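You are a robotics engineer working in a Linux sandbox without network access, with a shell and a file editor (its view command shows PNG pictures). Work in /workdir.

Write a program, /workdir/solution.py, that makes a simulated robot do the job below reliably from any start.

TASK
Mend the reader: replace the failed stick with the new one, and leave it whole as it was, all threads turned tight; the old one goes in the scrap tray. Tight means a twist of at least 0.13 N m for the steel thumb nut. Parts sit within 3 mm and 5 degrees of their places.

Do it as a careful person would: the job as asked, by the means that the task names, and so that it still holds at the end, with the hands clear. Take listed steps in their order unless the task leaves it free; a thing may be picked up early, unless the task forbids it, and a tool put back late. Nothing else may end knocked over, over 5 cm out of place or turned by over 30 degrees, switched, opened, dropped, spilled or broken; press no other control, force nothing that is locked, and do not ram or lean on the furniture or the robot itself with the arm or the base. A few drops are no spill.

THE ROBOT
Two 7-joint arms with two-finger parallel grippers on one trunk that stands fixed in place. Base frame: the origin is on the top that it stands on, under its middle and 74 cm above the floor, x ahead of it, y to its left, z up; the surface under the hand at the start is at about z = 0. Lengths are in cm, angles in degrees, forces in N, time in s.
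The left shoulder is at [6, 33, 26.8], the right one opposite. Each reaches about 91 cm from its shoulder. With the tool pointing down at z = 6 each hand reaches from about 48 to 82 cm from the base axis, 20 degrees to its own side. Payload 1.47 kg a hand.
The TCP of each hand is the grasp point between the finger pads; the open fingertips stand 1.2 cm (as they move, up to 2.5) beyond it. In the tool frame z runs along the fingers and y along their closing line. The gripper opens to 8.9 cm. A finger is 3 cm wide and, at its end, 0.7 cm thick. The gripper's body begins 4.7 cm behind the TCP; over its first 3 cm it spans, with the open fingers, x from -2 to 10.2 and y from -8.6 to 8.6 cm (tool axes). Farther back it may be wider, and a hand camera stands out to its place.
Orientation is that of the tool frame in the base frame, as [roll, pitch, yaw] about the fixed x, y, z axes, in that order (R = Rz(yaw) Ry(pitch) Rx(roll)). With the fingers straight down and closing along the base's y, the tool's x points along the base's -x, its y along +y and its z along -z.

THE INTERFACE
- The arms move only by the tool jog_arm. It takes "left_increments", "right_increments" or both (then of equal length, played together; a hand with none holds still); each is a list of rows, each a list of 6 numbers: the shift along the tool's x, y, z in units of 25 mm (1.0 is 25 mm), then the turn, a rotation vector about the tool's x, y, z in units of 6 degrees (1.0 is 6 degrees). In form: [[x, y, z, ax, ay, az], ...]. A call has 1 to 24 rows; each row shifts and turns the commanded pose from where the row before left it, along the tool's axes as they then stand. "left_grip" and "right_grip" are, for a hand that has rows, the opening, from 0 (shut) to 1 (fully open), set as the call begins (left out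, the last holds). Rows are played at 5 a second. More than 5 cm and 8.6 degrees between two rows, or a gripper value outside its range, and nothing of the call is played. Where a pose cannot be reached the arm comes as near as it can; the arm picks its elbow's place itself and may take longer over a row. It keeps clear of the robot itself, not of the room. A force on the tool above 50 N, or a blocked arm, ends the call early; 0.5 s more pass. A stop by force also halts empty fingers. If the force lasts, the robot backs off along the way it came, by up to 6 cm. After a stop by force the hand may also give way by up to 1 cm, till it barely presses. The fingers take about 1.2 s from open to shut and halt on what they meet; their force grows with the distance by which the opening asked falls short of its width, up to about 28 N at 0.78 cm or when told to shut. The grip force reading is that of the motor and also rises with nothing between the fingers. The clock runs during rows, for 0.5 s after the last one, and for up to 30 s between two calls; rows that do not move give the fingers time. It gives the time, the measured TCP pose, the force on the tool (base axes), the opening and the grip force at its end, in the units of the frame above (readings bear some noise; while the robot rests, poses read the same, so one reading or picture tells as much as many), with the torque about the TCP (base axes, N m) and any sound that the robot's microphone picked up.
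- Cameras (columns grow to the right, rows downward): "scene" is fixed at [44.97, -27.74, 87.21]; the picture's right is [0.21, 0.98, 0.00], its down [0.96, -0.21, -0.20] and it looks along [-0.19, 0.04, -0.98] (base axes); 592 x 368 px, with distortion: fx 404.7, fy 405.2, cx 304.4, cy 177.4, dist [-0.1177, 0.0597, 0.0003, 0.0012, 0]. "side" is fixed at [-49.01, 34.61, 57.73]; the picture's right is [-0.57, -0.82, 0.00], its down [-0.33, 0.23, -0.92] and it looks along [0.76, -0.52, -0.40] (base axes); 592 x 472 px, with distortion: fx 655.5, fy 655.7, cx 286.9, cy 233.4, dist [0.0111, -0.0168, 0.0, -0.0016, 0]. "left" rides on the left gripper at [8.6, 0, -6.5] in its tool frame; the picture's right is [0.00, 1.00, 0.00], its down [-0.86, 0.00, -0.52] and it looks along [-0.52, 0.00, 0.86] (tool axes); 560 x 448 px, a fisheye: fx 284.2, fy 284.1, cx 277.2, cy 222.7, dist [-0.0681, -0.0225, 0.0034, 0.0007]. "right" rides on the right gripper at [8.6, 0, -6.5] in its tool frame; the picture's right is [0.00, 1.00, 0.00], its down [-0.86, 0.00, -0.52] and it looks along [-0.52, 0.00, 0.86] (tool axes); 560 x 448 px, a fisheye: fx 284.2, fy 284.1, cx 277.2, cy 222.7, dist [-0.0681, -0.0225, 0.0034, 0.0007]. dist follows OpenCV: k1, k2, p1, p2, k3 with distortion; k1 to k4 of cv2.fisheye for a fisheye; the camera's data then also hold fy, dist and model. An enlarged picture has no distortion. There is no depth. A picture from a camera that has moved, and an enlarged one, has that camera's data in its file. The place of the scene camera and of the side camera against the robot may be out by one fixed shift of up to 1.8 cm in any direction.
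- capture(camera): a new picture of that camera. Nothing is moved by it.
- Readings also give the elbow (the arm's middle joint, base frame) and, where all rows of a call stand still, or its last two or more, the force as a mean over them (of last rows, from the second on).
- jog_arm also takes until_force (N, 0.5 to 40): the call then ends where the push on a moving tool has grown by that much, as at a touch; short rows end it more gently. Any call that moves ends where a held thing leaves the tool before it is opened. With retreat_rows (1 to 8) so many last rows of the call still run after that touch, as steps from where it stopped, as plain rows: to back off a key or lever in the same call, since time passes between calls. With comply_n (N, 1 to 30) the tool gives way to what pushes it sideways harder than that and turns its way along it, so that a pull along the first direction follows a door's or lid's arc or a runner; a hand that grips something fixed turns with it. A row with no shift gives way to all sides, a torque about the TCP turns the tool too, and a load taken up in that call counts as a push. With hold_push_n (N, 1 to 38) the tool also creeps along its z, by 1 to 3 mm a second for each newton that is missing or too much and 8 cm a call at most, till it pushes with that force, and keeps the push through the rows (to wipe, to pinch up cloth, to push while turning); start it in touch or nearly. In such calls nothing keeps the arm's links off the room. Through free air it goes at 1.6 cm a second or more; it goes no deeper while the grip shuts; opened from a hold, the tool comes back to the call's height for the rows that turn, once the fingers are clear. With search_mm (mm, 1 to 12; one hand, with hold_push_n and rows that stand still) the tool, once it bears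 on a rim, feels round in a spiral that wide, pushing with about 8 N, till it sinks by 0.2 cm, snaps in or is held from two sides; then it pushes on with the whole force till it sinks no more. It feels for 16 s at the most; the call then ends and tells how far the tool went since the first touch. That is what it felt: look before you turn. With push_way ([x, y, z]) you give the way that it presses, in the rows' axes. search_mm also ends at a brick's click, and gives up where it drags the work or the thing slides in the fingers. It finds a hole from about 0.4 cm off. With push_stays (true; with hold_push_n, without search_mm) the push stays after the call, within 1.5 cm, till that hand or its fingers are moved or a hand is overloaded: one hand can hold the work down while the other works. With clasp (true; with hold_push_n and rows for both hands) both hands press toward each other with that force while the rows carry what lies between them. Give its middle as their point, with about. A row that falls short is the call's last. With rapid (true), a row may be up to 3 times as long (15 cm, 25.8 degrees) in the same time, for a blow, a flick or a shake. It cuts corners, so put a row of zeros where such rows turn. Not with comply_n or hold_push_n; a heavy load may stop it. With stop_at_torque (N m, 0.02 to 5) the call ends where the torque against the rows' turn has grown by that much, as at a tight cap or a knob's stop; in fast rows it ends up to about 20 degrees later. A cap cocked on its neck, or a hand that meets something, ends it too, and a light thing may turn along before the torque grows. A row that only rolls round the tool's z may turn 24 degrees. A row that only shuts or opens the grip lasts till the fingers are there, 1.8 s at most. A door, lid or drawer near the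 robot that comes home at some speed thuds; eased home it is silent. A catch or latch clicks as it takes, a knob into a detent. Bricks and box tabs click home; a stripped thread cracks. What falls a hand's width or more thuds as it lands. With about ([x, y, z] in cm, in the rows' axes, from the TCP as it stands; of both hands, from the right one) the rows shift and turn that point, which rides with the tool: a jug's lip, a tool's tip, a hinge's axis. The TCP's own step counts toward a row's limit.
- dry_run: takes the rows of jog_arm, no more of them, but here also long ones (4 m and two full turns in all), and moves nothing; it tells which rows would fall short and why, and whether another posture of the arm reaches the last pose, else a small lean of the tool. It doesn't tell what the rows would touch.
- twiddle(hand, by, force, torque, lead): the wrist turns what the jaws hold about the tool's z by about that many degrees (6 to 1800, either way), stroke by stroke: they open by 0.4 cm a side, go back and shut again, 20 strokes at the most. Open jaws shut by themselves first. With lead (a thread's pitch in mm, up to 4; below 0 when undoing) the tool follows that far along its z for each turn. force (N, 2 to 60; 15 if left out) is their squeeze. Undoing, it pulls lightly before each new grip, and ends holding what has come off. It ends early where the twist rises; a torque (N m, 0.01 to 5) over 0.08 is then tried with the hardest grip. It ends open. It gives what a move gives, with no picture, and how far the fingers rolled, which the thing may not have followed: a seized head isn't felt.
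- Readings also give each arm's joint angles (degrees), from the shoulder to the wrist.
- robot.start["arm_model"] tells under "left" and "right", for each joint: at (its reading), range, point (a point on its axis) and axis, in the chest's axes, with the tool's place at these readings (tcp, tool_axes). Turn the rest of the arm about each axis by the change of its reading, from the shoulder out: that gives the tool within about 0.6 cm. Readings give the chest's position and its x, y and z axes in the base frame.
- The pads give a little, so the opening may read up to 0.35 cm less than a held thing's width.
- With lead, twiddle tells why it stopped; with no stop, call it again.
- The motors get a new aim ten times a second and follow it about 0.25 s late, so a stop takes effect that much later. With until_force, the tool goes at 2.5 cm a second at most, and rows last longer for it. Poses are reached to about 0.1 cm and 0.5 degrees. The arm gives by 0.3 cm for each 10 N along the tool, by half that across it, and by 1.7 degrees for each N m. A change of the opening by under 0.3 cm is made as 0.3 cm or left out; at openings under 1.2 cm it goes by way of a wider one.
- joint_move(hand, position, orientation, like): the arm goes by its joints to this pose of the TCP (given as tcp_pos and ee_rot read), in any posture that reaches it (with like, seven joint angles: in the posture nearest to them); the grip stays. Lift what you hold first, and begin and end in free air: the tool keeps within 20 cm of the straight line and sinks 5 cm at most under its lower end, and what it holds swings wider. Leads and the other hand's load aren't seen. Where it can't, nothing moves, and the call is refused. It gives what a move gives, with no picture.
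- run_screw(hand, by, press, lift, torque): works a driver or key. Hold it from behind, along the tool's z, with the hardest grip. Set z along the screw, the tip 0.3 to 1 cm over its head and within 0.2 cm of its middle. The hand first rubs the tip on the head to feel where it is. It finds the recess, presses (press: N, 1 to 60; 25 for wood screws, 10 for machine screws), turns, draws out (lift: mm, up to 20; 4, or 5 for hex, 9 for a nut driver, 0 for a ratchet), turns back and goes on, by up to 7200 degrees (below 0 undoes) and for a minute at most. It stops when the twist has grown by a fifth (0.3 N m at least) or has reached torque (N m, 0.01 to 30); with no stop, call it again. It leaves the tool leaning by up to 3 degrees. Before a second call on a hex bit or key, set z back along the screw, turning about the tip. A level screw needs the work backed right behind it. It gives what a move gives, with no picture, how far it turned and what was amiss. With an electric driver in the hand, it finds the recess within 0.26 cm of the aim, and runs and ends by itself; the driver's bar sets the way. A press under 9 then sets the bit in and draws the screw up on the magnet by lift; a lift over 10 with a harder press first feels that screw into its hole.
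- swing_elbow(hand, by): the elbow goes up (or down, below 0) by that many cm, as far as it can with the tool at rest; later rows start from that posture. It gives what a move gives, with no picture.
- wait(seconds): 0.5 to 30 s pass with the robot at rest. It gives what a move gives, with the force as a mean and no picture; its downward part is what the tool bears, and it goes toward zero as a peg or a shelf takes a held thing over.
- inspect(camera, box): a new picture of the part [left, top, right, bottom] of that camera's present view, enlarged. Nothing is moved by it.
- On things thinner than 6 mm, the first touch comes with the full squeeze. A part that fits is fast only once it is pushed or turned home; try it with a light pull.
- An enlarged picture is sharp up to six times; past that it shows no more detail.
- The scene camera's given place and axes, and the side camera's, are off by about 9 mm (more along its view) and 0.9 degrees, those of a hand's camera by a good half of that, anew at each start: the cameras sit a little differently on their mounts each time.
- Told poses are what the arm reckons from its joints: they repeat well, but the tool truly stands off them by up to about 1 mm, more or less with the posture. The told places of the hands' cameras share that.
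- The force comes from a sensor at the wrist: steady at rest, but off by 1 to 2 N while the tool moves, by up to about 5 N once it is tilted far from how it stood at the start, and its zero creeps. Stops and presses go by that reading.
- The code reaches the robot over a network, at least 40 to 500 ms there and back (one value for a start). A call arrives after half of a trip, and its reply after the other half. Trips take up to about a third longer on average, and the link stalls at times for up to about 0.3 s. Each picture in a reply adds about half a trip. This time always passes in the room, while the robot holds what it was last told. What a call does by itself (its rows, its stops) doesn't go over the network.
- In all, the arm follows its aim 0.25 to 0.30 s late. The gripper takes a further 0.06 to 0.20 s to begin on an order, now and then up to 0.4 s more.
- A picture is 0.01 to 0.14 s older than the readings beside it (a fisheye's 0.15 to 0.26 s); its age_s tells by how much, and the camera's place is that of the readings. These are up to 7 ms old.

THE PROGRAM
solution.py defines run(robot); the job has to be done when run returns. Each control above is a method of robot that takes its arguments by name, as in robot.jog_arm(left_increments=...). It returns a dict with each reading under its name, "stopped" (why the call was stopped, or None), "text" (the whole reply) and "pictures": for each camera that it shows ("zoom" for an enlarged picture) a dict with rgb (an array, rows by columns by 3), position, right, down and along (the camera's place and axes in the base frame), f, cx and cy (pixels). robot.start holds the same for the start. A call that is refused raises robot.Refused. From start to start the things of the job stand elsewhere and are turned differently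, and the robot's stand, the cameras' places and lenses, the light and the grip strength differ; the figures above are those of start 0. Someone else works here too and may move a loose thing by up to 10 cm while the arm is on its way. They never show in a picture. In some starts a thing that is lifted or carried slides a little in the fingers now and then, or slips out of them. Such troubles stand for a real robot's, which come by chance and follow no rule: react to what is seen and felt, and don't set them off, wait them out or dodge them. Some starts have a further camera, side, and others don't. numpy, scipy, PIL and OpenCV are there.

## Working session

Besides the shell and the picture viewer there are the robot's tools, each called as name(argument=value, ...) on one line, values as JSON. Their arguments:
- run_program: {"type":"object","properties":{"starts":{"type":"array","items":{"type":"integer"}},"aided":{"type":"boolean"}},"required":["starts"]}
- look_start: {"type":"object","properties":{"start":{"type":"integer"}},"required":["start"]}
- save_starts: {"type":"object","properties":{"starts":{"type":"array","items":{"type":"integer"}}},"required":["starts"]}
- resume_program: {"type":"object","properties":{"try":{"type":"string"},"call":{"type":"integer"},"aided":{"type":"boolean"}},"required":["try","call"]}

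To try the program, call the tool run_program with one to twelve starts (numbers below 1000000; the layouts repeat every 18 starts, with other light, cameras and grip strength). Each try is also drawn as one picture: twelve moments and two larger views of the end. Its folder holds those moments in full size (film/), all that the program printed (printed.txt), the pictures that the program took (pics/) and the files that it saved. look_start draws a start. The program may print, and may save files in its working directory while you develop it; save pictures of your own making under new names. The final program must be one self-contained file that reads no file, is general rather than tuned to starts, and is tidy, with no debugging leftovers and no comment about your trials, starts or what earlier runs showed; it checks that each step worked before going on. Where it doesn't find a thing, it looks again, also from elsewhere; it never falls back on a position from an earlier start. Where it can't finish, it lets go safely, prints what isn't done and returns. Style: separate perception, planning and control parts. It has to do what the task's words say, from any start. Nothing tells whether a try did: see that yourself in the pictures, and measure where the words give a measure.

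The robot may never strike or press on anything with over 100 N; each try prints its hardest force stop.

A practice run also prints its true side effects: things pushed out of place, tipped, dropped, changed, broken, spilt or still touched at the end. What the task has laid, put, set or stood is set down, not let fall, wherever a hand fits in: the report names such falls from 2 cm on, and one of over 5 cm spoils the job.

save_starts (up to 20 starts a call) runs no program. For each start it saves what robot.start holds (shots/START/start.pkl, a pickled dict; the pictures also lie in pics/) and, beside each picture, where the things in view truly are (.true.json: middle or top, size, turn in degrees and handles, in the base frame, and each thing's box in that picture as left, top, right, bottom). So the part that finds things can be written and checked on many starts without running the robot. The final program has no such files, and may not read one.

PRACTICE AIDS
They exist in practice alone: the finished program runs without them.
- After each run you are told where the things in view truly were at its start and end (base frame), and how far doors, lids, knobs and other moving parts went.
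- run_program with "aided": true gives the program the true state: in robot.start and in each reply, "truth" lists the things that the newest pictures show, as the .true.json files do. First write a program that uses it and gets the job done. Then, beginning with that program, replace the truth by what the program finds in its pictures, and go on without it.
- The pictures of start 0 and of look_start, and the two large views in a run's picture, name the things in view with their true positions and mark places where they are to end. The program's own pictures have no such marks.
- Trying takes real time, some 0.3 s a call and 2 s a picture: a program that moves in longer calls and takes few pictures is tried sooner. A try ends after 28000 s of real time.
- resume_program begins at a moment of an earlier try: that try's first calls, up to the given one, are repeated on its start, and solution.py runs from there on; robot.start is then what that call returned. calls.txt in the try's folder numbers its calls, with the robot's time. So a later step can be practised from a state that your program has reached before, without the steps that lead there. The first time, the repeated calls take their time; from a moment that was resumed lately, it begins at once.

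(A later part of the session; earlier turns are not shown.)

run_program(starts=[212,214,215,249,20,21,22,23,24,217,219,221], aided=true)

```text
start 212: the program ran to its end; ended at 498 s after 205 calls; force stops 0; side effects: none; picture: runs/061_start212/film.png
truly, at the start (base frame, cm): reader base middle [30.4, 2.1, 2.0], turned -106.0 degrees; heat sink middle [30.4, 2.1, 3.1], turned -106.0 degrees; fan hood middle [30.4, 2.1, 3.8], turned -106.0 degrees; new stick middle [20.7, -17.0, 0.4], turned 33.0 degrees; steel thumb nut middle [32.7, 9.8, 3.5], turned -106.0 degrees; steel thumb nut middle [28.2, -5.5, 3.5], turned -106.0 degrees; scrap tray top [30.0, -23.3, 0.4], turned -90.0 degrees; reader leaflet middle [59.1, -7.6, 13.3], turned -85.0 degrees; scrap tray middle [30.0, -23.3, 1.1], turned -90.0 degrees; side panel middle [38.5, 26.7, 5.8], turned -90.0 degrees; side panel middle [42.1, 26.7, 5.8], turned -90.0 degrees; red thumb nut middle [28.5, 18.2, 0.6], turned -90.0 degrees; side panel holder middle [40.0, 26.7, 0.8], turned -90.0 degrees; red thumb nut middle [28.5, 23.7, 0.6], turned -90.0 degrees; backup cell middle [19.5, 19.2, 2.5], turned -90.0 degrees; case fan middle [20.5, 25.7, 2.9], turned -90.0 degrees
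truly, at the end (base frame, cm): reader base middle [30.4, 2.1, 2.0], turned -106.0 degrees; heat sink middle [30.4, 2.1, 3.1], turned -106.0 degrees; fan hood middle [30.4, 2.1, 3.8], turned -106.0 degrees; new stick middle [27.8, -25.1, 0.8], turned 0.0 degrees; steel thumb nut middle [32.7, 9.8, 3.5], turned -106.0 degrees; steel thumb nut middle [28.2, -5.5, 3.5], turned -106.0 degrees; scrap tray top [27.3, -26.3, 0.4], turned -90.0 degrees; scrap tray middle [27.3, -26.3, 1.1], turned -90.0 degrees; reader leaflet middle [59.1, -7.6, 13.3], turned -85.0 degrees; red thumb nut middle [28.5, 18.2, 0.6], turned -90.0 degrees
== 0 [0 0s] find the reader, the new stick and the tray
== 1 [52 108s] take the first nut off
dropped [ 0.78 -2.14  0.4 ] 2.4649302493927086 [([30.0, -23.3, 1.1], 0, -90.0)]
[74 168s] Trouble: the fingers can't get at the new stick where it lies; trying another way.
[96 220s] Trouble: the fingers can't get at the new stick where it lies; trying another way.
[118 271s] Trouble: the fingers can't get at the new stick where it lies; trying another way.
[141 326s] Trouble: the fingers can't get at the new stick where it lies; trying another way.
[160 379s] Trouble: the fingers can't get at the new stick where it lies; trying another way.
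[183 433s] Trouble: the fingers can't get at the new stick where it lies; trying another way.
FAILED the new stick does not go into its place
END calls 205 sim 498 real 768 cpu 211

start 214: the program ran to its end; ended at 520 s after 218 calls; force stops 0; side effects: none; picture: runs/061_start214/film.png
truly, at the start (base frame, cm): reader base middle [32.4, -2.9, 2.0], turned -121.0 degrees; heat sink middle [32.4, -2.9, 3.1], turned -121.0 degrees; fan hood middle [32.4, -2.9, 3.8], turned -121.0 degrees; new stick middle [16.4, -21.3, 0.4], turned 38.0 degrees; retaining plug middle [34.6, 0.7, 1.8], turned -121.0 degrees; steel thumb nut middle [36.6, 3.9, 3.5], turned -121.0 degrees; steel thumb nut middle [28.3, -9.7, 3.5], turned -121.0 degrees; scrap tray top [30.0, -23.3, 0.4], turned -90.0 degrees; reader leaflet middle [57.1, -14.8, 13.3], turned -84.0 degrees; scrap tray middle [30.0, -23.3, 1.1], turned -90.0 degrees; side panel middle [38.5, 26.7, 5.8], turned -90.0 degrees; side panel middle [42.1, 26.7, 5.8], turned -90.0 degrees; red thumb nut middle [28.5, 18.2, 0.6], turned -90.0 degrees; side panel holder middle [40.0, 26.7, 0.8], turned -90.0 degrees; red thumb nut middle [28.5, 23.7, 0.6], turned -90.0 degrees; backup cell middle [19.5, 19.2, 2.5], turned -90.0 degrees
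truly, at the end (base frame, cm): reader base middle [32.4, -2.9, 2.0], turned -121.0 degrees; heat sink middle [32.4, -2.9, 3.1], turned -121.0 degrees; fan hood middle [32.4, -2.9, 3.8], turned -121.0 degrees; new stick middle [30.6, -23.7, 0.8], turned 4.0 degrees; retaining plug middle [34.6, 0.7, 1.8], turned -121.0 degrees; steel thumb nut middle [36.6, 3.9, 3.5], turned -121.0 degrees; steel thumb nut middle [28.3, -9.7, 3.5], turned -121.0 degrees; scrap tray top [31.2, -23.7, 0.4], turned -90.0 degrees; scrap tray middle [31.2, -23.7, 1.1], turned -90.0 degrees; reader leaflet middle [57.1, -14.8, 13.3], turned -84.0 degrees; red thumb nut middle [28.5, 18.2, 0.6], turned -90.0 degrees
== 0 [0 0s] find the reader, the new stick and the tray
== 1 [52 105s] take the first nut off
dropped [-0.42  0.67  0.45] 1.9600164570742633 [([30.0, -23.3, 1.1], 0, -90.0)]
[80 168s] Trouble: the fingers can't get at the new stick where it lies; trying another way.
[103 221s] Trouble: the fingers can't get at the new stick where it lies; trying another way.
[124 283s] Trouble: the fingers can't get at the new stick where it lies; trying another way.
[147 336s] Trouble: the fingers can't get at the new stick where it lies; trying another way.
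[167 392s] Trouble: the fingers can't get at the new stick where it lies; trying another way.
[194 462s] Trouble: the fingers can't get at the new stick where it lies; trying another way.
FAILED the new stick does not go into its place
END calls 218 sim 520 real 824 cpu 241

start 215: the program ran to its end; ended at 708 s after 310 calls; force stops 0; side effects: none; picture: runs/061_start215/film.png
truly, at the start (base frame, cm): reader base middle [36.8, -5.4, 2.0], turned -69.0 degrees; heat sink middle [36.8, -5.4, 3.1], turned -69.0 degrees; fan hood middle [36.8, -5.4, 3.8], turned -69.0 degrees; new stick middle [22.9, -25.4, 0.4], turned 39.0 degrees; steel thumb nut middle [34.0, 2.1, 3.5], turned -69.0 degrees; steel thumb nut middle [39.6, -12.9, 3.5], turned -69.0 degrees; scrap tray top [19.3, -7.9, 0.4], turned 111.0 degrees; side panel middle [43.5, 21.7, 5.8], turned -90.0 degrees; side panel middle [47.1, 21.7, 5.8], turned -90.0 degrees; red thumb nut middle [33.5, 13.2, 0.6], turned -90.0 degrees; backup cell middle [24.5, 14.2, 2.5], turned -90.0 degrees; red thumb nut middle [33.5, 18.7, 0.6], turned -90.0 degrees; case fan middle [25.5, 20.7, 2.9], turned -90.0 degrees; dust filter middle [25.5, 24.1, 4.0], turned -90.0 degrees; reader leaflet middle [60.9, -17.9, 13.3], turned -81.0 degrees; side panel holder middle [45.0, 21.7, 0.8], turned -90.0 degrees
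truly, at the end (base frame, cm): reader base middle [36.8, -5.4, 2.0], turned -70.0 degrees; heat sink middle [36.8, -5.4, 3.1], turned -70.0 degrees; fan hood middle [36.8, -5.4, 3.8], turned -70.0 degrees; new stick middle [22.9, -25.4, 0.4], turned 39.0 degrees; steel thumb nut middle [34.0, 2.1, 3.5], turned -70.0 degrees; steel thumb nut middle [43.8, -19.4, 0.6], turned 123.0 degrees; scrap tray top [20.2, -11.7, 0.4], turned 110.0 degrees; reader leaflet middle [60.9, -17.9, 13.3], turned -81.0 degrees; scrap tray middle [20.2, -11.7, 1.1], turned 110.0 degrees; red thumb nut middle [33.5, 13.2, 0.6], turned -90.0 degrees; backup cell middle [24.5, 14.2, 2.5], turned -90.0 degrees; red thumb nut middle [33.5, 18.7, 0.6], turned -90.0 degrees; side panel middle [43.5, 21.7, 5.8], turned -90.0 degrees; side panel middle [47.1, 21.7, 5.8], turned -90.0 degrees; side panel holder middle [45.0, 21.7, 0.8], turned -90.0 degrees; case fan middle [25.5, 20.7, 2.9], turned -90.0 degrees
== 0 [0 0s] find the reader, the new stick and the tray
== 1 [52 121s] take the first nut off
dropped [ 4.6  -1.3   0.42] 2.1483145231830716 [([19.3, -7.9, 1.1], 0, 111.0)]
[201 436s] Trouble: the fingers can't get at the first nut where it lies; trying another way.
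[223 488s] Trouble: the fingers can't get at the first nut where it lies; trying another way.
[249 544s] Trouble: the fingers can't get at the first nut where it lies; trying another way.
[278 626s] Trouble: the fingers can't get at the first nut where it lies; trying another way.
[281 637s] Trouble: the first nut is not where it fell; looking for it.
got out [ 43.74 -19.42  -0.  ] [([34.0, 2.1, 3.5], 0, -70.0), ([43.8, -19.4, 0.6], 0, 123.0)] [([20.2, -11.7, 1.1], 0, 110.0)]
END calls 310 sim 707 real 1041 cpu 111

start 249: the program ran to its end; ended at 959 s after 600 calls; force stops 0; side effects: none; picture: runs/061_start249/film.png
truly, at the start (base frame, cm): reader base middle [25.6, -34.8, 2.0], turned -134.0 degrees; heat sink middle [25.6, -34.8, 3.1], turned -134.0 degrees; fan hood middle [25.6, -34.8, 3.8], turned -134.0 degrees; new stick middle [33.8, -61.1, 0.4], turned 8.0 degrees; steel thumb nut middle [31.1, -29.0, 3.5], turned -134.0 degrees; steel thumb nut middle [20.1, -40.6, 3.5], turned -134.0 degrees; failed stick middle [25.4, -35.0, 1.8], turned -44.0 degrees; scrap tray top [17.9, -53.9, 0.4], turned 96.0 degrees; side panel middle [47.1, -8.3, 5.8], turned -90.0 degrees; side panel middle [43.5, -8.3, 5.8], turned -90.0 degrees; side panel holder middle [45.0, -8.3, 0.8], turned -90.0 degrees; red thumb nut middle [33.5, -0.3, 0.6], turned -90.0 degrees; red thumb nut middle [33.5, -5.8, 0.6], turned -90.0 degrees; controller card middle [25.5, 0.9, 4.3], turned -90.0 degrees; dust filter middle [25.5, -5.9, 4.0], turned -90.0 degrees; red thumb nut middle [33.5, -11.3, 0.6], turned -90.0 degrees
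truly, at the end (base frame, cm): reader base middle [27.1, -37.4, 2.0], turned -106.0 degrees; heat sink middle [27.1, -37.4, 3.1], turned -106.0 degrees; fan hood middle [27.1, -37.4, 3.8], turned -106.0 degrees; new stick middle [33.8, -61.1, 0.4], turned 8.0 degrees; steel thumb nut middle [29.3, -29.7, 3.5], turned -146.0 degrees; steel thumb nut middle [24.9, -45.1, 3.5], turned -106.0 degrees; failed stick middle [27.0, -37.7, 1.8], turned -16.0 degrees; scrap tray top [17.9, -53.9, 0.4], turned 96.0 degrees; red thumb nut middle [33.5, -16.8, 0.6], turned -90.0 degrees; backup cell middle [24.5, -15.8, 2.5], turned -90.0 degrees; red thumb nut middle [33.5, -11.3, 0.6], turned -90.0 degrees; case fan middle [25.5, -9.3, 2.9], turned -90.0 degrees; dust filter middle [25.5, -5.9, 4.0], turned -90.0 degrees; red thumb nut middle [33.5, -5.8, 0.6], turned -90.0 degrees; side panel middle [43.5, -8.3, 5.8], turned -90.0 degrees; raid parts holder middle [25.5, -4.3, 0.7], turned -90.0 degrees
== 0 [0 0s] find the reader, the new stick and the tray
== 1 [74 148s] take the first nut off
A0>0 B0>-2 A-2>-1 B-1>-1 A-1>0 B0>-1 A-1>-1 B-1>-2 A-2>-2 B-2>-1 A-1>-1 B-1>-2 A-2>-1 B-1>-1 A-1>0 B0>-1 A-1>-1 B-1>-1 A-1>-1 B-1>-1 A-1>-1 B-1>-1 A-1>-1 B-1>-3 A-3>-2 B-2>-2 A-2>-2 B-2>-2 A-2>-3 B-3>-1 A-1>-1 B-1>-2
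tighten 4.3x4:-2 4.3x4:-2 4.7x4:-2 3.4x4:-3 fastx4:-17 wedgex2:-21 wedgex2:-45 ([22.6, -31.7], -160.0)
undo slowx2:-44 fastx4:-44 3.4x4:-43 4.3x4:-43 4.7x4:-43 4.3x6:-43 wedgex1:-42 wedgex2:-40 ([27.1, -37.4], -106.0)
END calls 600 sim 958 real 1938 cpu 39

start 20: the program ran to its end; ended at 1034 s after 571 calls; force stops 0; side effects: none; picture: runs/061_start20/film.png
truly, at the start (base frame, cm): reader base middle [29.4, -1.4, 2.0], turned -131.0 degrees; heat sink middle [29.4, -1.4, 3.1], turned -131.0 degrees; fan hood middle [29.4, -1.4, 3.8], turned -131.0 degrees; new stick middle [13.7, -14.3, 0.4], turned 26.0 degrees; steel thumb nut middle [34.6, 4.6, 3.5], turned -131.0 degrees; steel thumb nut middle [24.2, -7.5, 3.5], turned -131.0 degrees; scrap tray top [30.0, -23.3, 0.4], turned -90.0 degrees; reader leaflet middle [59.4, -4.2, 13.3], turned -83.0 degrees; side panel middle [42.1, 26.7, 5.8], turned -90.0 degrees; side panel middle [38.5, 26.7, 5.8], turned -90.0 degrees; side panel holder middle [40.0, 26.7, 0.8], turned -90.0 degrees; red thumb nut middle [28.5, 18.2, 0.6], turned -90.0 degrees; red thumb nut middle [28.5, 23.7, 0.6], turned -90.0 degrees; scrap tray middle [30.0, -23.3, 1.1], turned -90.0 degrees; backup cell middle [19.5, 19.2, 2.5], turned -90.0 degrees; red thumb nut middle [28.5, 29.2, 0.6], turned -90.0 degrees
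truly, at the end (base frame, cm): reader base middle [22.1, -2.2, 2.0], turned -156.0 degrees; heat sink middle [22.1, -2.2, 3.1], turned -156.0 degrees; fan hood middle [22.2, -2.2, 3.8], turned -156.0 degrees; new stick middle [13.7, -14.3, 0.4], turned 26.0 degrees; steel thumb nut middle [29.4, 1.1, 3.5], turned -178.0 degrees; steel thumb nut middle [14.8, -5.5, 3.5], turned -154.0 degrees; scrap tray top [30.0, -23.3, 0.4], turned -90.0 degrees; red thumb nut middle [28.5, 18.2, 0.6], turned -90.0 degrees; backup cell middle [19.5, 19.2, 2.5], turned -90.0 degrees; red thumb nut middle [28.5, 23.7, 0.6], turned -90.0 degrees; scrap tray middle [30.0, -23.3, 1.1], turned -90.0 degrees; case fan middle [20.5, 25.7, 2.9], turned -90.0 degrees; side panel middle [38.5, 26.7, 5.8], turned -90.0 degrees; side panel holder middle [40.0, 26.7, 0.8], turned -90.0 degrees; red thumb nut middle [28.5, 29.2, 0.6], turned -90.0 degrees; side panel middle [42.1, 26.7, 5.8], turned -90.0 degrees
== 0 [0 0s] find the reader, the new stick and the tray
== 1 [52 115s] take the first nut off
KICK B -2 -29 [2.11, 2.11, 2.11, 2.16]
undo slowx2:-28 fastx4:-28 3.4x4:-28 4.3x4:-28 4.7x4:-28 4.3x6:-27 wedgex1:-27 wedgex2:-23 ([31.6, -4.6], -108.0)
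stuck
A0>0 B0>-3 A-3>-2 B-2>-1 A-1>-1 B-1>-1 A-1>-1 B-1>-1 A-1>-1 B-1>-1 A-1>-1 B-1>-2 A-2>-2 B-2>-2 A-2>-2 B-2>-2 A-2>-2 B-2>-29
tighten fastx4:-23 3.4x4:-23 4.3x4:-23 4.7x4:-23 4.3x6:-23 wedgex2:-25 wedgex2:-27 wedgex2:-27 wedgex2:-28 ([23.4, 1.1], -177.0)
undo slowx2:-28 fastx4:-28 3.4x4:-27 4.3x4:-28 4.7x4:-27 4.3x6:-27 wedgex1:-24 wedgex2:-23 ([22.3, -2.1], -156.0)
END calls 571 sim 1034 real 1884 cpu 35

start 21: the program ran to its end; ended at 922 s after 599 calls; force stops 0; side effects: none; picture: runs/061_start21/film.png
truly, at the start (base frame, cm): reader base middle [25.8, 5.0, 2.0], turned -93.0 degrees; heat sink middle [25.8, 5.0, 3.1], turned -93.0 degrees; fan hood middle [25.8, 5.0, 3.8], turned -93.0 degrees; new stick middle [22.4, -21.6, 0.4], turned 33.0 degrees; retaining plug middle [26.0, 9.2, 1.8], turned -93.0 degrees; steel thumb nut middle [26.2, 13.0, 3.5], turned -93.0 degrees; steel thumb nut middle [25.4, -3.0, 3.5], turned -93.0 degrees; failed stick middle [25.8, 4.7, 1.8], turned -3.0 degrees; scrap tray top [10.8, -18.5, 0.4], turned -55.0 degrees; side panel middle [42.1, 26.7, 5.8], turned -90.0 degrees; side panel middle [38.5, 26.7, 5.8], turned -90.0 degrees; reader leaflet middle [59.9, 3.1, 13.3], turned -86.0 degrees; side panel holder middle [40.0, 26.7, 0.8], turned -90.0 degrees; red thumb nut middle [28.5, 18.2, 0.6], turned -90.0 degrees; red thumb nut middle [28.5, 23.7, 0.6], turned -90.0 degrees; red thumb nut middle [28.5, 29.2, 0.6], turned -90.0 degrees
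truly, at the end (base frame, cm): reader base middle [14.0, 9.4, 2.0], turned -166.0 degrees; heat sink middle [13.9, 9.4, 3.1], turned -166.0 degrees; fan hood middle [13.9, 9.4, 3.8], turned -166.0 degrees; new stick middle [22.4, -21.6, 0.4], turned 33.0 degrees; retaining plug middle [18.0, 10.4, 1.8], turned -166.0 degrees; steel thumb nut middle [21.7, 11.3, 3.5], turned -179.0 degrees; steel thumb nut middle [6.2, 7.5, 3.5], turned -166.0 degrees; failed stick middle [13.6, 9.3, 1.8], turned -76.0 degrees; scrap tray top [10.8, -18.5, 0.4], turned -55.0 degrees; backup cell middle [19.5, 19.2, 2.5], turned -90.0 degrees; red thumb nut middle [28.5, 18.2, 0.6], turned -90.0 degrees; case fan middle [20.5, 25.7, 2.9], turned -90.0 degrees; red thumb nut middle [28.5, 23.7, 0.6], turned -90.0 degrees; dust filter middle [20.5, 29.1, 4.0], turned -90.0 degrees; raid parts holder middle [20.5, 30.7, 0.7], turned -90.0 degrees; cache module middle [20.5, 32.5, 2.4], turned -90.0 degrees
== 0 [0 0s] find the reader, the new stick and the tray
== 1 [52 105s] take the first nut off
A0>0 B0>-1 A-1>-2 B-2>-3 A-3>-3 B-3>-3 A-3>-3 B-3>-3 A-3>-2 B-2>-1 A-1>-1 B-1>-2 A-2>-2 B-2>-2 A-2>-2 B-2>-2 A-2>-2 B-2>-2 A-2>-2 B-2>-3 A-3>-3 B-3>-1 A-1>-1 B-1>-2 A-2>-2 B-2>-3 A-3>-3 B-3>-2 A-2>-2 B-2>-1 A-1>-2 B-2>-2
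tighten 4.3x4:-2 4.3x4:-2 4.7x4:-2 3.4x4:-2 fastx4:-16 wedgex2:-18 wedgex2:-24 wedgex2:-27 wedgex2:-30 ([15.7, 10.8], -175.0)
undo slowx2:-29 fastx4:-29 3.4x4:-29 4.3x4:-29 4.7x4:-28 4.3x6:-28 wedgex1:-21 wedgex2:-13 ([14.2, 9.4], -167.0)
END calls 599 sim 922 real 1814 cpu 29

start 22: the program ran to its end; ended at 1136 s after 613 calls; force stops 0; side effects: none; picture: runs/061_start22/film.png
truly, at the start (base frame, cm): reader base middle [30.1, 5.2, 2.0], turned -92.0 degrees; heat sink middle [30.1, 5.2, 3.1], turned -92.0 degrees; fan hood middle [30.1, 5.2, 3.8], turned -92.0 degrees; new stick middle [12.5, -11.9, 0.4], turned -13.0 degrees; steel thumb nut middle [30.3, 13.2, 3.5], turned -92.0 degrees; steel thumb nut middle [29.8, -2.8, 3.5], turned -92.0 degrees; scrap tray top [30.2, -12.1, 0.4], turned 2.0 degrees; side panel middle [42.1, 26.7, 5.8], turned -90.0 degrees; side panel middle [38.5, 26.7, 5.8], turned -90.0 degrees; side panel holder middle [40.0, 26.7, 0.8], turned -90.0 degrees; reader leaflet middle [56.2, -15.0, 13.3], turned -85.0 degrees; scrap tray middle [30.2, -12.1, 1.1], turned 2.0 degrees; red thumb nut middle [28.5, 23.7, 0.6], turned -90.0 degrees; red thumb nut middle [28.5, 18.2, 0.6], turned -90.0 degrees; red thumb nut middle [28.5, 29.2, 0.6], turned -90.0 degrees; red thumb nut middle [28.5, 34.7, 0.6], turned -90.0 degrees
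truly, at the end (base frame, cm): reader base middle [19.9, 6.0, 2.0], turned -143.0 degrees; heat sink middle [19.9, 6.0, 3.1], turned -143.0 degrees; fan hood middle [19.9, 6.0, 3.8], turned -143.0 degrees; new stick middle [12.5, -11.9, 0.4], turned -13.0 degrees; steel thumb nut middle [26.3, 10.8, 3.5], turned -165.0 degrees; steel thumb nut middle [13.5, 1.2, 3.5], turned -143.0 degrees; scrap tray top [30.2, -12.1, 0.4], turned 2.0 degrees; red thumb nut middle [28.5, 18.2, 0.6], turned -90.0 degrees; backup cell middle [19.5, 19.2, 2.5], turned -90.0 degrees; red thumb nut middle [28.5, 23.7, 0.6], turned -90.0 degrees; case fan middle [20.5, 25.7, 2.9], turned -90.0 degrees; red thumb nut middle [28.5, 29.2, 0.6], turned -90.0 degrees; dust filter middle [20.5, 29.1, 4.0], turned -90.0 degrees; side panel middle [38.5, 26.7, 5.8], turned -90.0 degrees; side panel holder middle [40.0, 26.7, 0.8], turned -90.0 degrees; raid parts holder middle [20.5, 30.7, 0.7], turned -90.0 degrees
== 0 [0 0s] find the reader, the new stick and the tray
== 1 [52 121s] take the first nut off
A0>0 B0>-2 A-2>-2 B-2>-1 A-1>-1 B-1>-1 A-1>-1 B-1>-1 A-1>-1 B-1>-2 A-2>-1 B-1>-2 A-2>-2 B-2>-1 A-1>-1 B-1>-1 A-1>-1 B-1>-2 A-2>-2 B-2>-2 A-2>-1 B-1>-1 A-1>-1 B-1>-2 A-2>-2 B-2>-1 A-1>-1 B-1>-2 A-2>-2 B-2>-1 A-1>-1 B-1>-1
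tighten fastx4:-16 3.4x4:-16 4.3x4:-16 4.7x4:-16 4.3x6:-16 wedgex2:-21 wedgex2:-26 wedgex2:-29 wedgex2:-32 ([20.3, 9.7], -165.0)
undo slowx2:-31 fastx4:-31 3.4x4:-31 4.3x4:-31 4.7x4:-31 4.3x6:-31 wedgex1:-26 wedgex2:-22 ([20.1, 6.0], -144.0)
END calls 613 sim 1135 real 2087 cpu 33

start 23: the program ran to its end; ended at 706 s after 427 calls; force stops 0; side effects: none; picture: runs/061_start23/film.png
truly, at the start (base frame, cm): reader base middle [21.0, -3.7, 2.0], turned -110.0 degrees; heat sink middle [21.0, -3.7, 3.1], turned -110.0 degrees; fan hood middle [21.0, -3.7, 3.8], turned -110.0 degrees; new stick middle [21.9, -29.5, 0.4], turned -24.0 degrees; steel thumb nut middle [23.7, 3.8, 3.5], turned -110.0 degrees; steel thumb nut middle [18.3, -11.2, 3.5], turned -110.0 degrees; scrap tray top [35.0, -22.6, 0.4], turned -149.0 degrees; side panel middle [47.1, 21.7, 5.8], turned -90.0 degrees; side panel middle [43.5, 21.7, 5.8], turned -90.0 degrees; reader leaflet middle [58.6, -18.4, 13.3], turned -90.0 degrees; red thumb nut middle [33.5, 13.2, 0.6], turned -90.0 degrees; side panel holder middle [45.0, 21.7, 0.8], turned -90.0 degrees; red thumb nut middle [33.5, 18.7, 0.6], turned -90.0 degrees; scrap tray middle [35.0, -22.6, 1.1], turned -149.0 degrees; backup cell middle [24.5, 14.2, 2.5], turned -90.0 degrees; case fan middle [25.5, 20.7, 2.9], turned -90.0 degrees
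truly, at the end (base frame, cm): reader base middle [29.9, -4.2, 2.0], turned -44.0 degrees; heat sink middle [30.0, -4.3, 3.1], turned -44.0 degrees; fan hood middle [30.0, -4.3, 3.8], turned -44.0 degrees; new stick middle [21.9, -29.5, 0.4], turned -24.0 degrees; steel thumb nut middle [24.2, 1.3, 3.5], turned -115.0 degrees; steel thumb nut middle [35.7, -9.7, 3.5], turned -42.0 degrees; scrap tray top [35.0, -22.6, 0.4], turned -149.0 degrees; backup cell middle [24.5, 14.2, 2.5], turned -90.0 degrees; red thumb nut middle [33.5, 13.2, 0.6], turned -90.0 degrees; case fan middle [25.5, 20.7, 2.9], turned -90.0 degrees; red thumb nut middle [33.5, 18.7, 0.6], turned -90.0 degrees; dust filter middle [25.5, 24.1, 4.0], turned -90.0 degrees; red thumb nut middle [33.5, 24.2, 0.6], turned -90.0 degrees; raid parts holder middle [25.5, 25.7, 0.7], turned -90.0 degrees; cache module middle [25.5, 27.5, 2.4], turned -90.0 degrees; scrap tray middle [35.0, -22.6, 1.1], turned -149.0 degrees
== 0 [0 0s] find the reader, the new stick and the tray
== 1 [74 148s] take the first nut off
KICK B -1 -80 [2.2, 2.2, 2.2, 2.2]
undo slowx2:-80 fastx4:-80 3.4x4:-80 4.3x4:-80 4.7x4:-80 4.3x6:-80 wedgex1:-77 wedgex2:-74 ([22.6, -5.6], -97.0)
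stuck
A0>0 B0>-1 A-1>-1 B-1>-2 A-2>-2 B-2>-1 A-1>-1 B-1>-2 A-2>-2 B-2>0 A0>-1 B-1>-1 A-1>-1 B-1>-80
tighten 4.3x4:-74 ([22.6, -5.7], -97.0)
undo slowx2:-73 fastx4:-73 3.4x4:-74 4.3x4:-74 4.7x4:-73 4.3x6:-73 wedgex1:-72 wedgex2:-71 ([29.9, -4.2], -44.0)
END calls 427 sim 706 real 1220 cpu 38

start 24: the program ran to its end; ended at 998 s after 591 calls; force stops 0; side effects: none; picture: runs/061_start24/film.png
truly, at the start (base frame, cm): reader base middle [18.1, 5.8, 2.0], turned -55.0 degrees; heat sink middle [18.1, 5.8, 3.1], turned -55.0 degrees; fan hood middle [18.1, 5.8, 3.8], turned -55.0 degrees; new stick middle [12.8, -19.3, 0.4], turned 9.0 degrees; steel thumb nut middle [13.5, 12.3, 3.5], turned -55.0 degrees; steel thumb nut middle [22.7, -0.8, 3.5], turned -55.0 degrees; failed stick middle [18.3, 5.5, 1.8], turned 35.0 degrees; scrap tray top [30.6, -15.4, 0.4], turned -32.0 degrees; side panel middle [38.5, 26.7, 5.8], turned -90.0 degrees; side panel middle [42.1, 26.7, 5.8], turned -90.0 degrees; side panel holder middle [40.0, 26.7, 0.8], turned -90.0 degrees; red thumb nut middle [28.5, 23.7, 0.6], turned -90.0 degrees; red thumb nut middle [28.5, 18.2, 0.6], turned -90.0 degrees; red thumb nut middle [28.5, 29.2, 0.6], turned -90.0 degrees; reader leaflet middle [55.8, -6.3, 13.3], turned -91.0 degrees; scrap tray middle [30.6, -15.4, 1.1], turned -32.0 degrees
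truly, at the end (base frame, cm): reader base middle [20.1, 2.8, 2.0], turned -45.0 degrees; heat sink middle [20.1, 2.8, 3.1], turned -45.0 degrees; fan hood middle [20.1, 2.8, 3.8], turned -45.0 degrees; new stick middle [12.8, -19.3, 0.4], turned 9.0 degrees; steel thumb nut middle [14.5, 8.5, 3.5], turned -82.0 degrees; steel thumb nut middle [25.8, -2.8, 3.5], turned -45.0 degrees; failed stick middle [20.4, 2.6, 1.8], turned 45.0 degrees; scrap tray top [30.6, -15.4, 0.4], turned -32.0 degrees; backup cell middle [19.5, 19.2, 2.5], turned -90.0 degrees; red thumb nut middle [28.5, 18.2, 0.6], turned -90.0 degrees; case fan middle [20.5, 25.7, 2.9], turned -90.0 degrees; red thumb nut middle [28.5, 23.7, 0.6], turned -90.0 degrees; dust filter middle [20.5, 29.1, 4.0], turned -90.0 degrees; raid parts holder middle [20.5, 30.7, 0.7], turned -90.0 degrees; cache module middle [20.5, 32.5, 2.4], turned -90.0 degrees; red thumb nut middle [28.5, 29.2, 0.6], turned -90.0 degrees
== 0 [0 0s] find the reader, the new stick and the tray
== 1 [52 109s] take the first nut off
A0>0 B0>0 A0>-1 B-1>-1 A-1>-1 B-1>-1 A-1>-1 B-1>-1 A-1>-1 B-1>-1 A-1>-1 B-1>-1 A-1>-1 B-1>-1 A-1>-1 B-1>-2 A-2>-2 B-2>-3 A-3>-2 B-2>-3 A-3>-3 B-3>-1 A-1>-1 B-1>-1 A-1>-1 B-1>-1 A-1>-1 B-1>-1 A-1>-1 B-1>-1 A-1>-1 B-1>-1
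tighten fastx4:-16 3.4x4:-16 4.3x4:-17 4.7x4:-17 4.3x6:-17 wedgex2:-23 wedgex2:-37 wedgex2:-43 ([14.0, 2.1], -88.0)
undo slowx2:-44 fastx4:-43 3.4x4:-43 4.3x4:-42 4.7x4:-43 4.3x6:-43 wedgex1:-41 wedgex2:-37 ([20.1, 2.8], -45.0)
END calls 591 sim 998 real 1798 cpu 28

start 217: the program ran to its end; ended at 949 s after 603 calls; force stops 0; side effects: none; picture: runs/061_start217/film.png
truly, at the start (base frame, cm): reader base middle [32.9, -3.1, 2.0], turned -117.0 degrees; heat sink middle [32.9, -3.1, 3.1], turned -117.0 degrees; fan hood middle [32.9, -3.1, 3.8], turned -117.0 degrees; new stick middle [20.9, -22.6, 0.4], turned -9.0 degrees; steel thumb nut middle [36.5, 4.0, 3.5], turned -117.0 degrees; steel thumb nut middle [29.2, -10.2, 3.5], turned -117.0 degrees; scrap tray top [30.0, -23.3, 0.4], turned -90.0 degrees; side panel middle [38.5, 26.7, 5.8], turned -90.0 degrees; scrap tray middle [30.0, -23.3, 1.1], turned -90.0 degrees; side panel middle [42.1, 26.7, 5.8], turned -90.0 degrees; red thumb nut middle [28.5, 18.2, 0.6], turned -90.0 degrees; reader leaflet middle [61.6, -15.6, 13.3], turned -91.0 degrees; backup cell middle [19.5, 19.2, 2.5], turned -90.0 degrees; red thumb nut middle [28.5, 23.7, 0.6], turned -90.0 degrees; side panel holder middle [40.0, 26.7, 0.8], turned -90.0 degrees; case fan middle [20.5, 25.7, 2.9], turned -90.0 degrees
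truly, at the end (base frame, cm): reader base middle [24.0, 4.7, 2.0], turned 175.0 degrees; heat sink middle [24.0, 4.7, 3.1], turned 175.0 degrees; fan hood middle [24.0, 4.7, 3.8], turned 175.0 degrees; new stick middle [20.9, -22.6, 0.4], turned -9.0 degrees; steel thumb nut middle [31.9, 3.9, 3.5], turned 159.0 degrees; steel thumb nut middle [16.0, 5.4, 3.5], turned 175.0 degrees; scrap tray top [30.0, -23.3, 0.4], turned -90.0 degrees; red thumb nut middle [28.5, 18.2, 0.6], turned -90.0 degrees; backup cell middle [19.5, 19.2, 2.5], turned -90.0 degrees; red thumb nut middle [28.5, 23.7, 0.6], turned -90.0 degrees; side panel middle [38.5, 26.7, 5.8], turned -90.0 degrees; side panel holder middle [40.0, 26.7, 0.8], turned -90.0 degrees; case fan middle [20.5, 25.7, 2.9], turned -90.0 degrees; side panel middle [42.1, 26.7, 5.8], turned -90.0 degrees; red thumb nut middle [28.5, 29.2, 0.6], turned -90.0 degrees; dust filter middle [20.5, 29.1, 4.0], turned -90.0 degrees
== 0 [0 0s] find the reader, the new stick and the tray
== 1 [51 103s] take the first nut off
A0>0 B0>-2 A-2>-2 B-2>-1 A-1>-1 B-1>-2 A-2>-2 B-2>-1 A-1>-1 B-1>-3 A-3>-3 B-3>-1 A-1>-1 B-1>-2 A-2>-2 B-2>-1 A-1>-1 B-1>-1 A-1>-1 B-1>1 A1>0 B0>-2 A-2>-2 B-2>-2 A-2>-2 B-2>-1 A-1>-1 B-1>0 A0>0 B0>-1 A-1>-1 B-1>-2
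tighten 4.3x4:-2 4.3x4:-2 4.7x4:-3 3.4x4:-3 fastx4:-16 wedgex2:-22 wedgex2:-24 wedgex2:-27 wedgex2:-28 ([26.4, 6.1], 162.0)
undo slowx2:-28 fastx4:-28 3.4x4:-28 4.3x4:-28 4.7x4:-28 4.3x6:-28 wedgex1:-24 wedgex2:-16 ([24.2, 4.6], 174.0)
END calls 603 sim 949 real 1881 cpu 31

start 219: the program ran to its end; ended at 1090 s after 607 calls; force stops 0; side effects: none; picture: runs/061_start219/film.png
truly, at the start (base frame, cm): reader base middle [25.8, 5.0, 2.0], turned -93.0 degrees; heat sink middle [25.8, 5.0, 3.1], turned -93.0 degrees; fan hood middle [25.8, 5.0, 3.8], turned -93.0 degrees; new stick middle [22.4, -21.6, 0.4], turned 33.0 degrees; steel thumb nut middle [26.2, 13.0, 3.5], turned -93.0 degrees; steel thumb nut middle [25.4, -2.9, 3.5], turned -93.0 degrees; scrap tray top [10.8, -18.5, 0.4], turned -55.0 degrees; side panel middle [42.1, 26.7, 5.8], turned -90.0 degrees; side panel middle [38.5, 26.7, 5.8], turned -90.0 degrees; side panel holder middle [40.0, 26.7, 0.8], turned -90.0 degrees; red thumb nut middle [28.5, 18.2, 0.6], turned -90.0 degrees; red thumb nut middle [28.5, 23.7, 0.6], turned -90.0 degrees; reader leaflet middle [59.9, 3.1, 13.3], turned -86.0 degrees; red thumb nut middle [28.5, 29.2, 0.6], turned -90.0 degrees; dust filter middle [20.5, 29.1, 4.0], turned -90.0 degrees; case fan middle [20.5, 25.7, 2.9], turned -90.0 degrees
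truly, at the end (base frame, cm): reader base middle [14.3, 8.4, 2.0], turned -159.0 degrees; heat sink middle [14.3, 8.4, 3.1], turned -159.0 degrees; fan hood middle [14.3, 8.4, 3.8], turned -159.0 degrees; new stick middle [22.4, -21.6, 0.4], turned 33.0 degrees; steel thumb nut middle [21.7, 11.3, 3.5], turned -178.0 degrees; steel thumb nut middle [6.9, 5.5, 3.5], turned -158.0 degrees; scrap tray top [10.8, -18.5, 0.4], turned -55.0 degrees; backup cell middle [19.5, 19.2, 2.5], turned -90.0 degrees; red thumb nut middle [28.5, 18.2, 0.6], turned -90.0 degrees; case fan middle [20.5, 25.7, 2.9], turned -90.0 degrees; red thumb nut middle [28.5, 23.7, 0.6], turned -90.0 degrees; dust filter middle [20.5, 29.1, 4.0], turned -90.0 degrees; red thumb nut middle [28.5, 29.2, 0.6], turned -90.0 degrees; raid parts holder middle [20.5, 30.7, 0.7], turned -90.0 degrees; cache module middle [20.5, 32.5, 2.4], turned -90.0 degrees; side panel middle [38.5, 26.7, 5.8], turned -90.0 degrees
== 0 [0 0s] find the reader, the new stick and the tray
== 1 [52 115s] take the first nut off
A0>0 B0>-1 A-1>-1 B-1>-2 A-2>-2 B-2>-2 A-2>-2 B-2>-2 A-2>-2 B-2>-1 A-1>-1 B-1>-2 A-2>-2 B-2>-1 A-1>-1 B-1>-2 A-2>-2 B-2>-1 A-1>-1 B-1>-2 A-2>-2 B-2>-1 A-1>-1 B-1>-1 A-1>-2 B-2>-1 A-1>-1 B-1>-2 A-2>-2 B-2>-3 A-3>-3 B-3>-2
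tighten 4.3x4:-2 4.3x4:-3 4.7x4:-3 3.4x4:-3 fastx4:-17 wedgex2:-18 wedgex2:-22 wedgex2:-25 wedgex2:-29 ([15.6, 11.1], -175.0)
undo slowx2:-27 fastx4:-28 3.4x4:-28 4.3x4:-28 4.7x4:-28 4.3x6:-28 wedgex1:-24 wedgex2:-19 ([14.5, 8.4], -159.0)
END calls 607 sim 1090 real 2098 cpu 31

start 221: the program ran to its end; ended at 1141 s after 584 calls; force stops 0; side effects: none; picture: runs/061_start221/film.png
truly, at the start (base frame, cm): reader base middle [21.0, -3.7, 2.0], turned -110.0 degrees; heat sink middle [21.0, -3.7, 3.1], turned -110.0 degrees; fan hood middle [21.0, -3.7, 3.8], turned -110.0 degrees; new stick middle [21.9, -29.5, 0.4], turned -24.0 degrees; steel thumb nut middle [23.7, 3.8, 3.5], turned -110.0 degrees; steel thumb nut middle [18.3, -11.2, 3.5], turned -110.0 degrees; scrap tray top [35.0, -22.6, 0.4], turned -149.0 degrees; side panel middle [43.5, 21.7, 5.8], turned -90.0 degrees; side panel middle [47.1, 21.7, 5.8], turned -90.0 degrees; red thumb nut middle [33.5, 13.2, 0.6], turned -90.0 degrees; backup cell middle [24.5, 14.2, 2.5], turned -90.0 degrees; red thumb nut middle [33.5, 18.7, 0.6], turned -90.0 degrees; reader leaflet middle [58.6, -18.4, 13.3], turned -90.0 degrees; scrap tray middle [35.0, -22.6, 1.1], turned -149.0 degrees; case fan middle [25.5, 20.7, 2.9], turned -90.0 degrees; side panel holder middle [45.0, 21.7, 0.8], turned -90.0 degrees
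truly, at the end (base frame, cm): reader base middle [18.0, -5.4, 2.0], turned -115.0 degrees; heat sink middle [18.0, -5.4, 3.1], turned -115.0 degrees; fan hood middle [18.0, -5.4, 3.8], turned -115.0 degrees; new stick middle [21.9, -29.5, 0.4], turned -24.0 degrees; steel thumb nut middle [21.4, 1.9, 3.5], turned -152.0 degrees; steel thumb nut middle [14.6, -12.6, 3.5], turned -115.0 degrees; scrap tray top [35.0, -22.6, 0.4], turned -149.0 degrees; backup cell middle [24.5, 14.2, 2.5], turned -90.0 degrees; red thumb nut middle [33.5, 13.2, 0.6], turned -90.0 degrees; case fan middle [25.5, 20.7, 2.9], turned -90.0 degrees; red thumb nut middle [33.5, 18.7, 0.6], turned -90.0 degrees; dust filter middle [25.5, 24.1, 4.0], turned -90.0 degrees; raid parts holder middle [25.5, 25.7, 0.7], turned -90.0 degrees; red thumb nut middle [33.5, 24.2, 0.6], turned -90.0 degrees; cache module middle [25.5, 27.5, 2.4], turned -90.0 degrees; scrap tray middle [35.0, -22.6, 1.1], turned -149.0 degrees
== 0 [0 0s] find the reader, the new stick and the tray
== 1 [52 126s] take the first nut off
A0>0 B0>-1 A-1>-1 B-1>-2 A-2>-2 B-2>-2 A-2>-2 B-2>-2 A-2>-2 B-2>-2 A-2>-2 B-2>-1 A-1>-1 B-1>-3 A-3>-3 B-3>-1 A-1>-1 B-1>-1 A-1>-2 B-2>-2 A-2>-2 B-2>-1 A-1>-1 B-1>-1 A-1>-1 B-1>-1 A-1>-1 B-1>-2 A-2>-2 B-2>-2 A-2>-2 B-2>-1
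tighten 4.3x4:-2 4.3x4:-2 4.7x4:-2 3.4x4:-2 fastx4:-16 wedgex2:-22 wedgex2:-26 wedgex2:-44 ([14.5, 0.1], -159.0)
undo slowx2:-43 fastx4:-43 3.4x4:-43 4.3x4:-43 4.7x4:-43 4.3x6:-42 wedgex1:-41 wedgex2:-37 ([18.0, -5.4], -115.0)
END calls 584 sim 1141 real 2165 cpu 30
```

```bash
cd /workdir && grep -n "FALLEN new stick [23]\|RATE tray\|n=5" runs/061_start214/log.txt | cut -c1-170 | awk 'NR%2==0' | head -30; ls runs/061_start214 | grep "^v_" | tr '\n' ' ' | cut -c1-700
```

```text
165:  69  140.7 RATE tray left 0.94 [ 30.03 -23.28  -0.  ] yaw 90.6 moved [-0.06 -0.21 -0.    0.   -0.    0.51] ERR [ 0.03  0.02 -0.  ] yaw 0.6 tilt 0
189:  80  167.6 FALLEN new stick 2 0.98 [ 29.36 -23.71   0.45] yaw -85.7 lean 2.0 ERR [0.03 0.08 0.04] yaw 0.3 tilt 90
200:  83  178.9 FALLEN new stick 3 0.99 [ 29.35 -23.71   0.41] yaw -85.6 lean 1.5 ERR [0.02 0.07 0.01] yaw 0.4 tilt 90
208:  90  193.0 RATE tray left 0.54 [ 30.16 -23.69  -0.  ] yaw 90.4 moved [-0.41 -0.12 -0.    0.   -0.   -0.14] ERR [-0.04 -0.19 -0.  ] yaw 0.4 tilt 0
210:  93  193.0 RATE tray left 0.19 [ 32.41 -23.68  -0.  ] yaw 90.0 moved [-0.4   0.01 -0.   -0.    0.    2.05] ERR [ 2.21 -0.18 -0.  ] yaw 0.0 tilt 0
229: 103  221.0 FALLEN new stick 2 0.98 [ 29.49 -23.95   0.39] yaw -85.8 lean 1.5 ERR [ 0.06  0.03 -0.01] yaw 0.2 tilt 90
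231: 103  221.0 FALLEN new stick 2 0.11 [ 29.32 -23.43   0.53] yaw 93.8 lean 176.3 ERR [-0.05  0.01 -0.69] yaw -0.2 tilt 90
247: 110  244.0   jog_a l 4 [-0.94  0.67 -0.    0.    0.    0.  ] n=5 -> [30.18, -24.97, 3.62] [-179.9, 0.1, 90.2] F [-0.5, 0.4, 5.8] T [0.11, 0.04, 0.02] w 0.0   
272: 124  282.6 FALLEN new stick 2 0.79 [ 29.79 -24.3    0.34] yaw -86.0 lean 0.7 ERR [ 0.08  0.08 -0.07] yaw 0.0 tilt 90
274: 124  282.6 FALLEN new stick 2 0.00 [ 31.88 -26.01   3.27] yaw -86.2 lean 28.0 ERR [ 2.35 -1.65  2.85] yaw -0.2 tilt 90
290: 131  306.5   jog_a l 4 [ 0.6  -0.64 -0.    0.    0.    0.  ] n=5 -> [30.42, -24.99, 3.6] [-180.0, 0.0, -90.3] F [-0.5, 0.9, 5.9] T [0.04, 0.07, 0.01] w 0.0   
294: 136  309.5 RATE tray left 0.68 [ 30.72 -24.44  -0.  ] yaw 90.4 moved [ 0.15  0.61 -0.    0.   -0.    2.36] ERR [ 0.12 -0.34 -0.  ] yaw 0.4 tilt 0
296: 138  309.5 RATE tray left 0.43 [ 30.4  -24.31   0.  ] yaw 96.6 moved [-0.09 -0.86  0.    0.   -0.    0.64] ERR [-0.2  -0.21  0.  ] yaw 6.6 tilt 0
317: 147  335.6 FALLEN new stick 2 0.00 [ 30.06 -24.64   0.69] yaw -85.8 lean 178.0 ERR [ 0.02  0.03 -0.52] yaw 0.2 tilt 90
329: 150  346.8 FALLEN new stick 3 0.96 [ 30.03 -24.65   0.38] yaw -85.5 lean 0.9 ERR [ 0.    0.03 -0.03] yaw 0.5 tilt 90
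337: 157  360.8 RATE tray left 0.62 [ 30.86 -23.99   0.  ] yaw 90.4 moved [ 0.46 -0.14  0.    0.   -0.    0.01] ERR [-0.04 -0.19  0.  ] yaw 0.4 tilt 0
358: 167  392.0 FALLEN new stick 2 0.08 [ 30.26 -24.23   0.57] yaw -86.3 lean 171.2 ERR [-0.02  0.06 -0.62] yaw -0.3 tilt 90
370: 170  403.0 FALLEN new stick 3 0.86 [ 30.28 -24.18   0.43] yaw -85.9 lean 2.0 ERR [0.04 0.1  0.03] yaw 0.1 tilt 90
378: 177  417.4 RATE tray left 0.63 [ 31.06 -23.42  -0.  ] yaw 90.0 moved [ 0.57 -0.21 -0.    0.   -0.   -0.42] ERR [ 0.06  0.38 -0.  ] yaw 0.0 tilt 0
380: 180  417.4 RATE tray left 0.46 [ 31.06 -21.19  -0.  ] yaw 89.8 moved [-0.49  0.15 -0.    0.    0.   -6.18] ERR [ 0.06  2.61 -0.  ] yaw -0.2 tilt 0
405: 194  462.0 FALLEN new stick 2 0.97 [ 30.44 -24.09   0.37] yaw -85.8 lean 0.4 ERR [ 0.12 -0.01 -0.03] yaw 0.2 tilt 90
407: 194  462.0 FALLEN new stick 2 0.14 [ 30.61 -24.08   0.79] yaw -85.1 lean 178.4 ERR [ 0.28  0.01 -0.4 ] yaw 0.9 tilt 90
423: 201  485.3   jog_a l 4 [-0.63  0.67 -0.    0.    0.    0.  ] n=5 -> [31.07, -23.63, 3.61] [-179.6, -0.1, -179.8] F [-1.0, -0.5, 5.4] T [0.0, 0.02, -0.02] w 0.0   
427: 206  488.3 RATE tray left 0.62 [ 31.4  -23.88   0.  ] yaw 90.5 moved [-0.18 -0.63  0.    0.   -0.   -1.49] ERR [ 0.2  -0.18  0.  ] yaw 0.5 tilt 0
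429: 208  488.3 RATE tray left 0.17 [ 29.68 -24.     0.  ] yaw 115.1 moved [-0.25 -0.67  0.    0.    0.    3.13] ERR [-1.52 -0.3   0.  ] yaw 25.1 tilt 0
449: 218  519.7 FALLEN new stick 2 0.10 [ 30.84 -26.43   0.46] yaw -86.5 lean 3.9 ERR [ 0.22 -2.43  0.04] yaw -0.5 tilt 90
v_0008.pkl v_0014.pkl v_0032.pkl v_0047.pkl v_0049.pkl v_0051.pkl v_0059.pkl v_0061.pkl v_0062.pkl v_0063.pkl v_0069.pkl v_0070.pkl v_0075.pkl v_0076.pkl v_0077.pkl v_0078.pkl v_0080.pkl v_0083.pkl v_0090.pkl v_0092.pkl v_0093.pkl v_0094.pkl v_0097.pkl v_0098.pkl v_0099.pkl v_0100.pkl v_0101.pkl v_0103.pkl v_0106.pkl v_0113.pkl v_0116.pkl v_0117.pkl v_0118.pkl v_0119.pkl v_0120.pkl v_0121.pkl v_0124.pkl v_0127.pkl v_0134.pkl v_0136.pkl v_0137.pkl v_0138.pkl v_0141.pkl v_0142.pkl v_0143.pkl v_0144.pkl v_0145.pkl v_0147.pkl v_0150.pkl v_0157.pkl v_0160.pkl v_0161.pkl v_0162.pkl v_0163.pkl v_0164.pkl v_0165.pkl v_0167.pkl v_0170.pkl v_0177.pkl v_0179.pkl v_0180.pkl v_0181.pkl v_0184.pkl v_0185.
```

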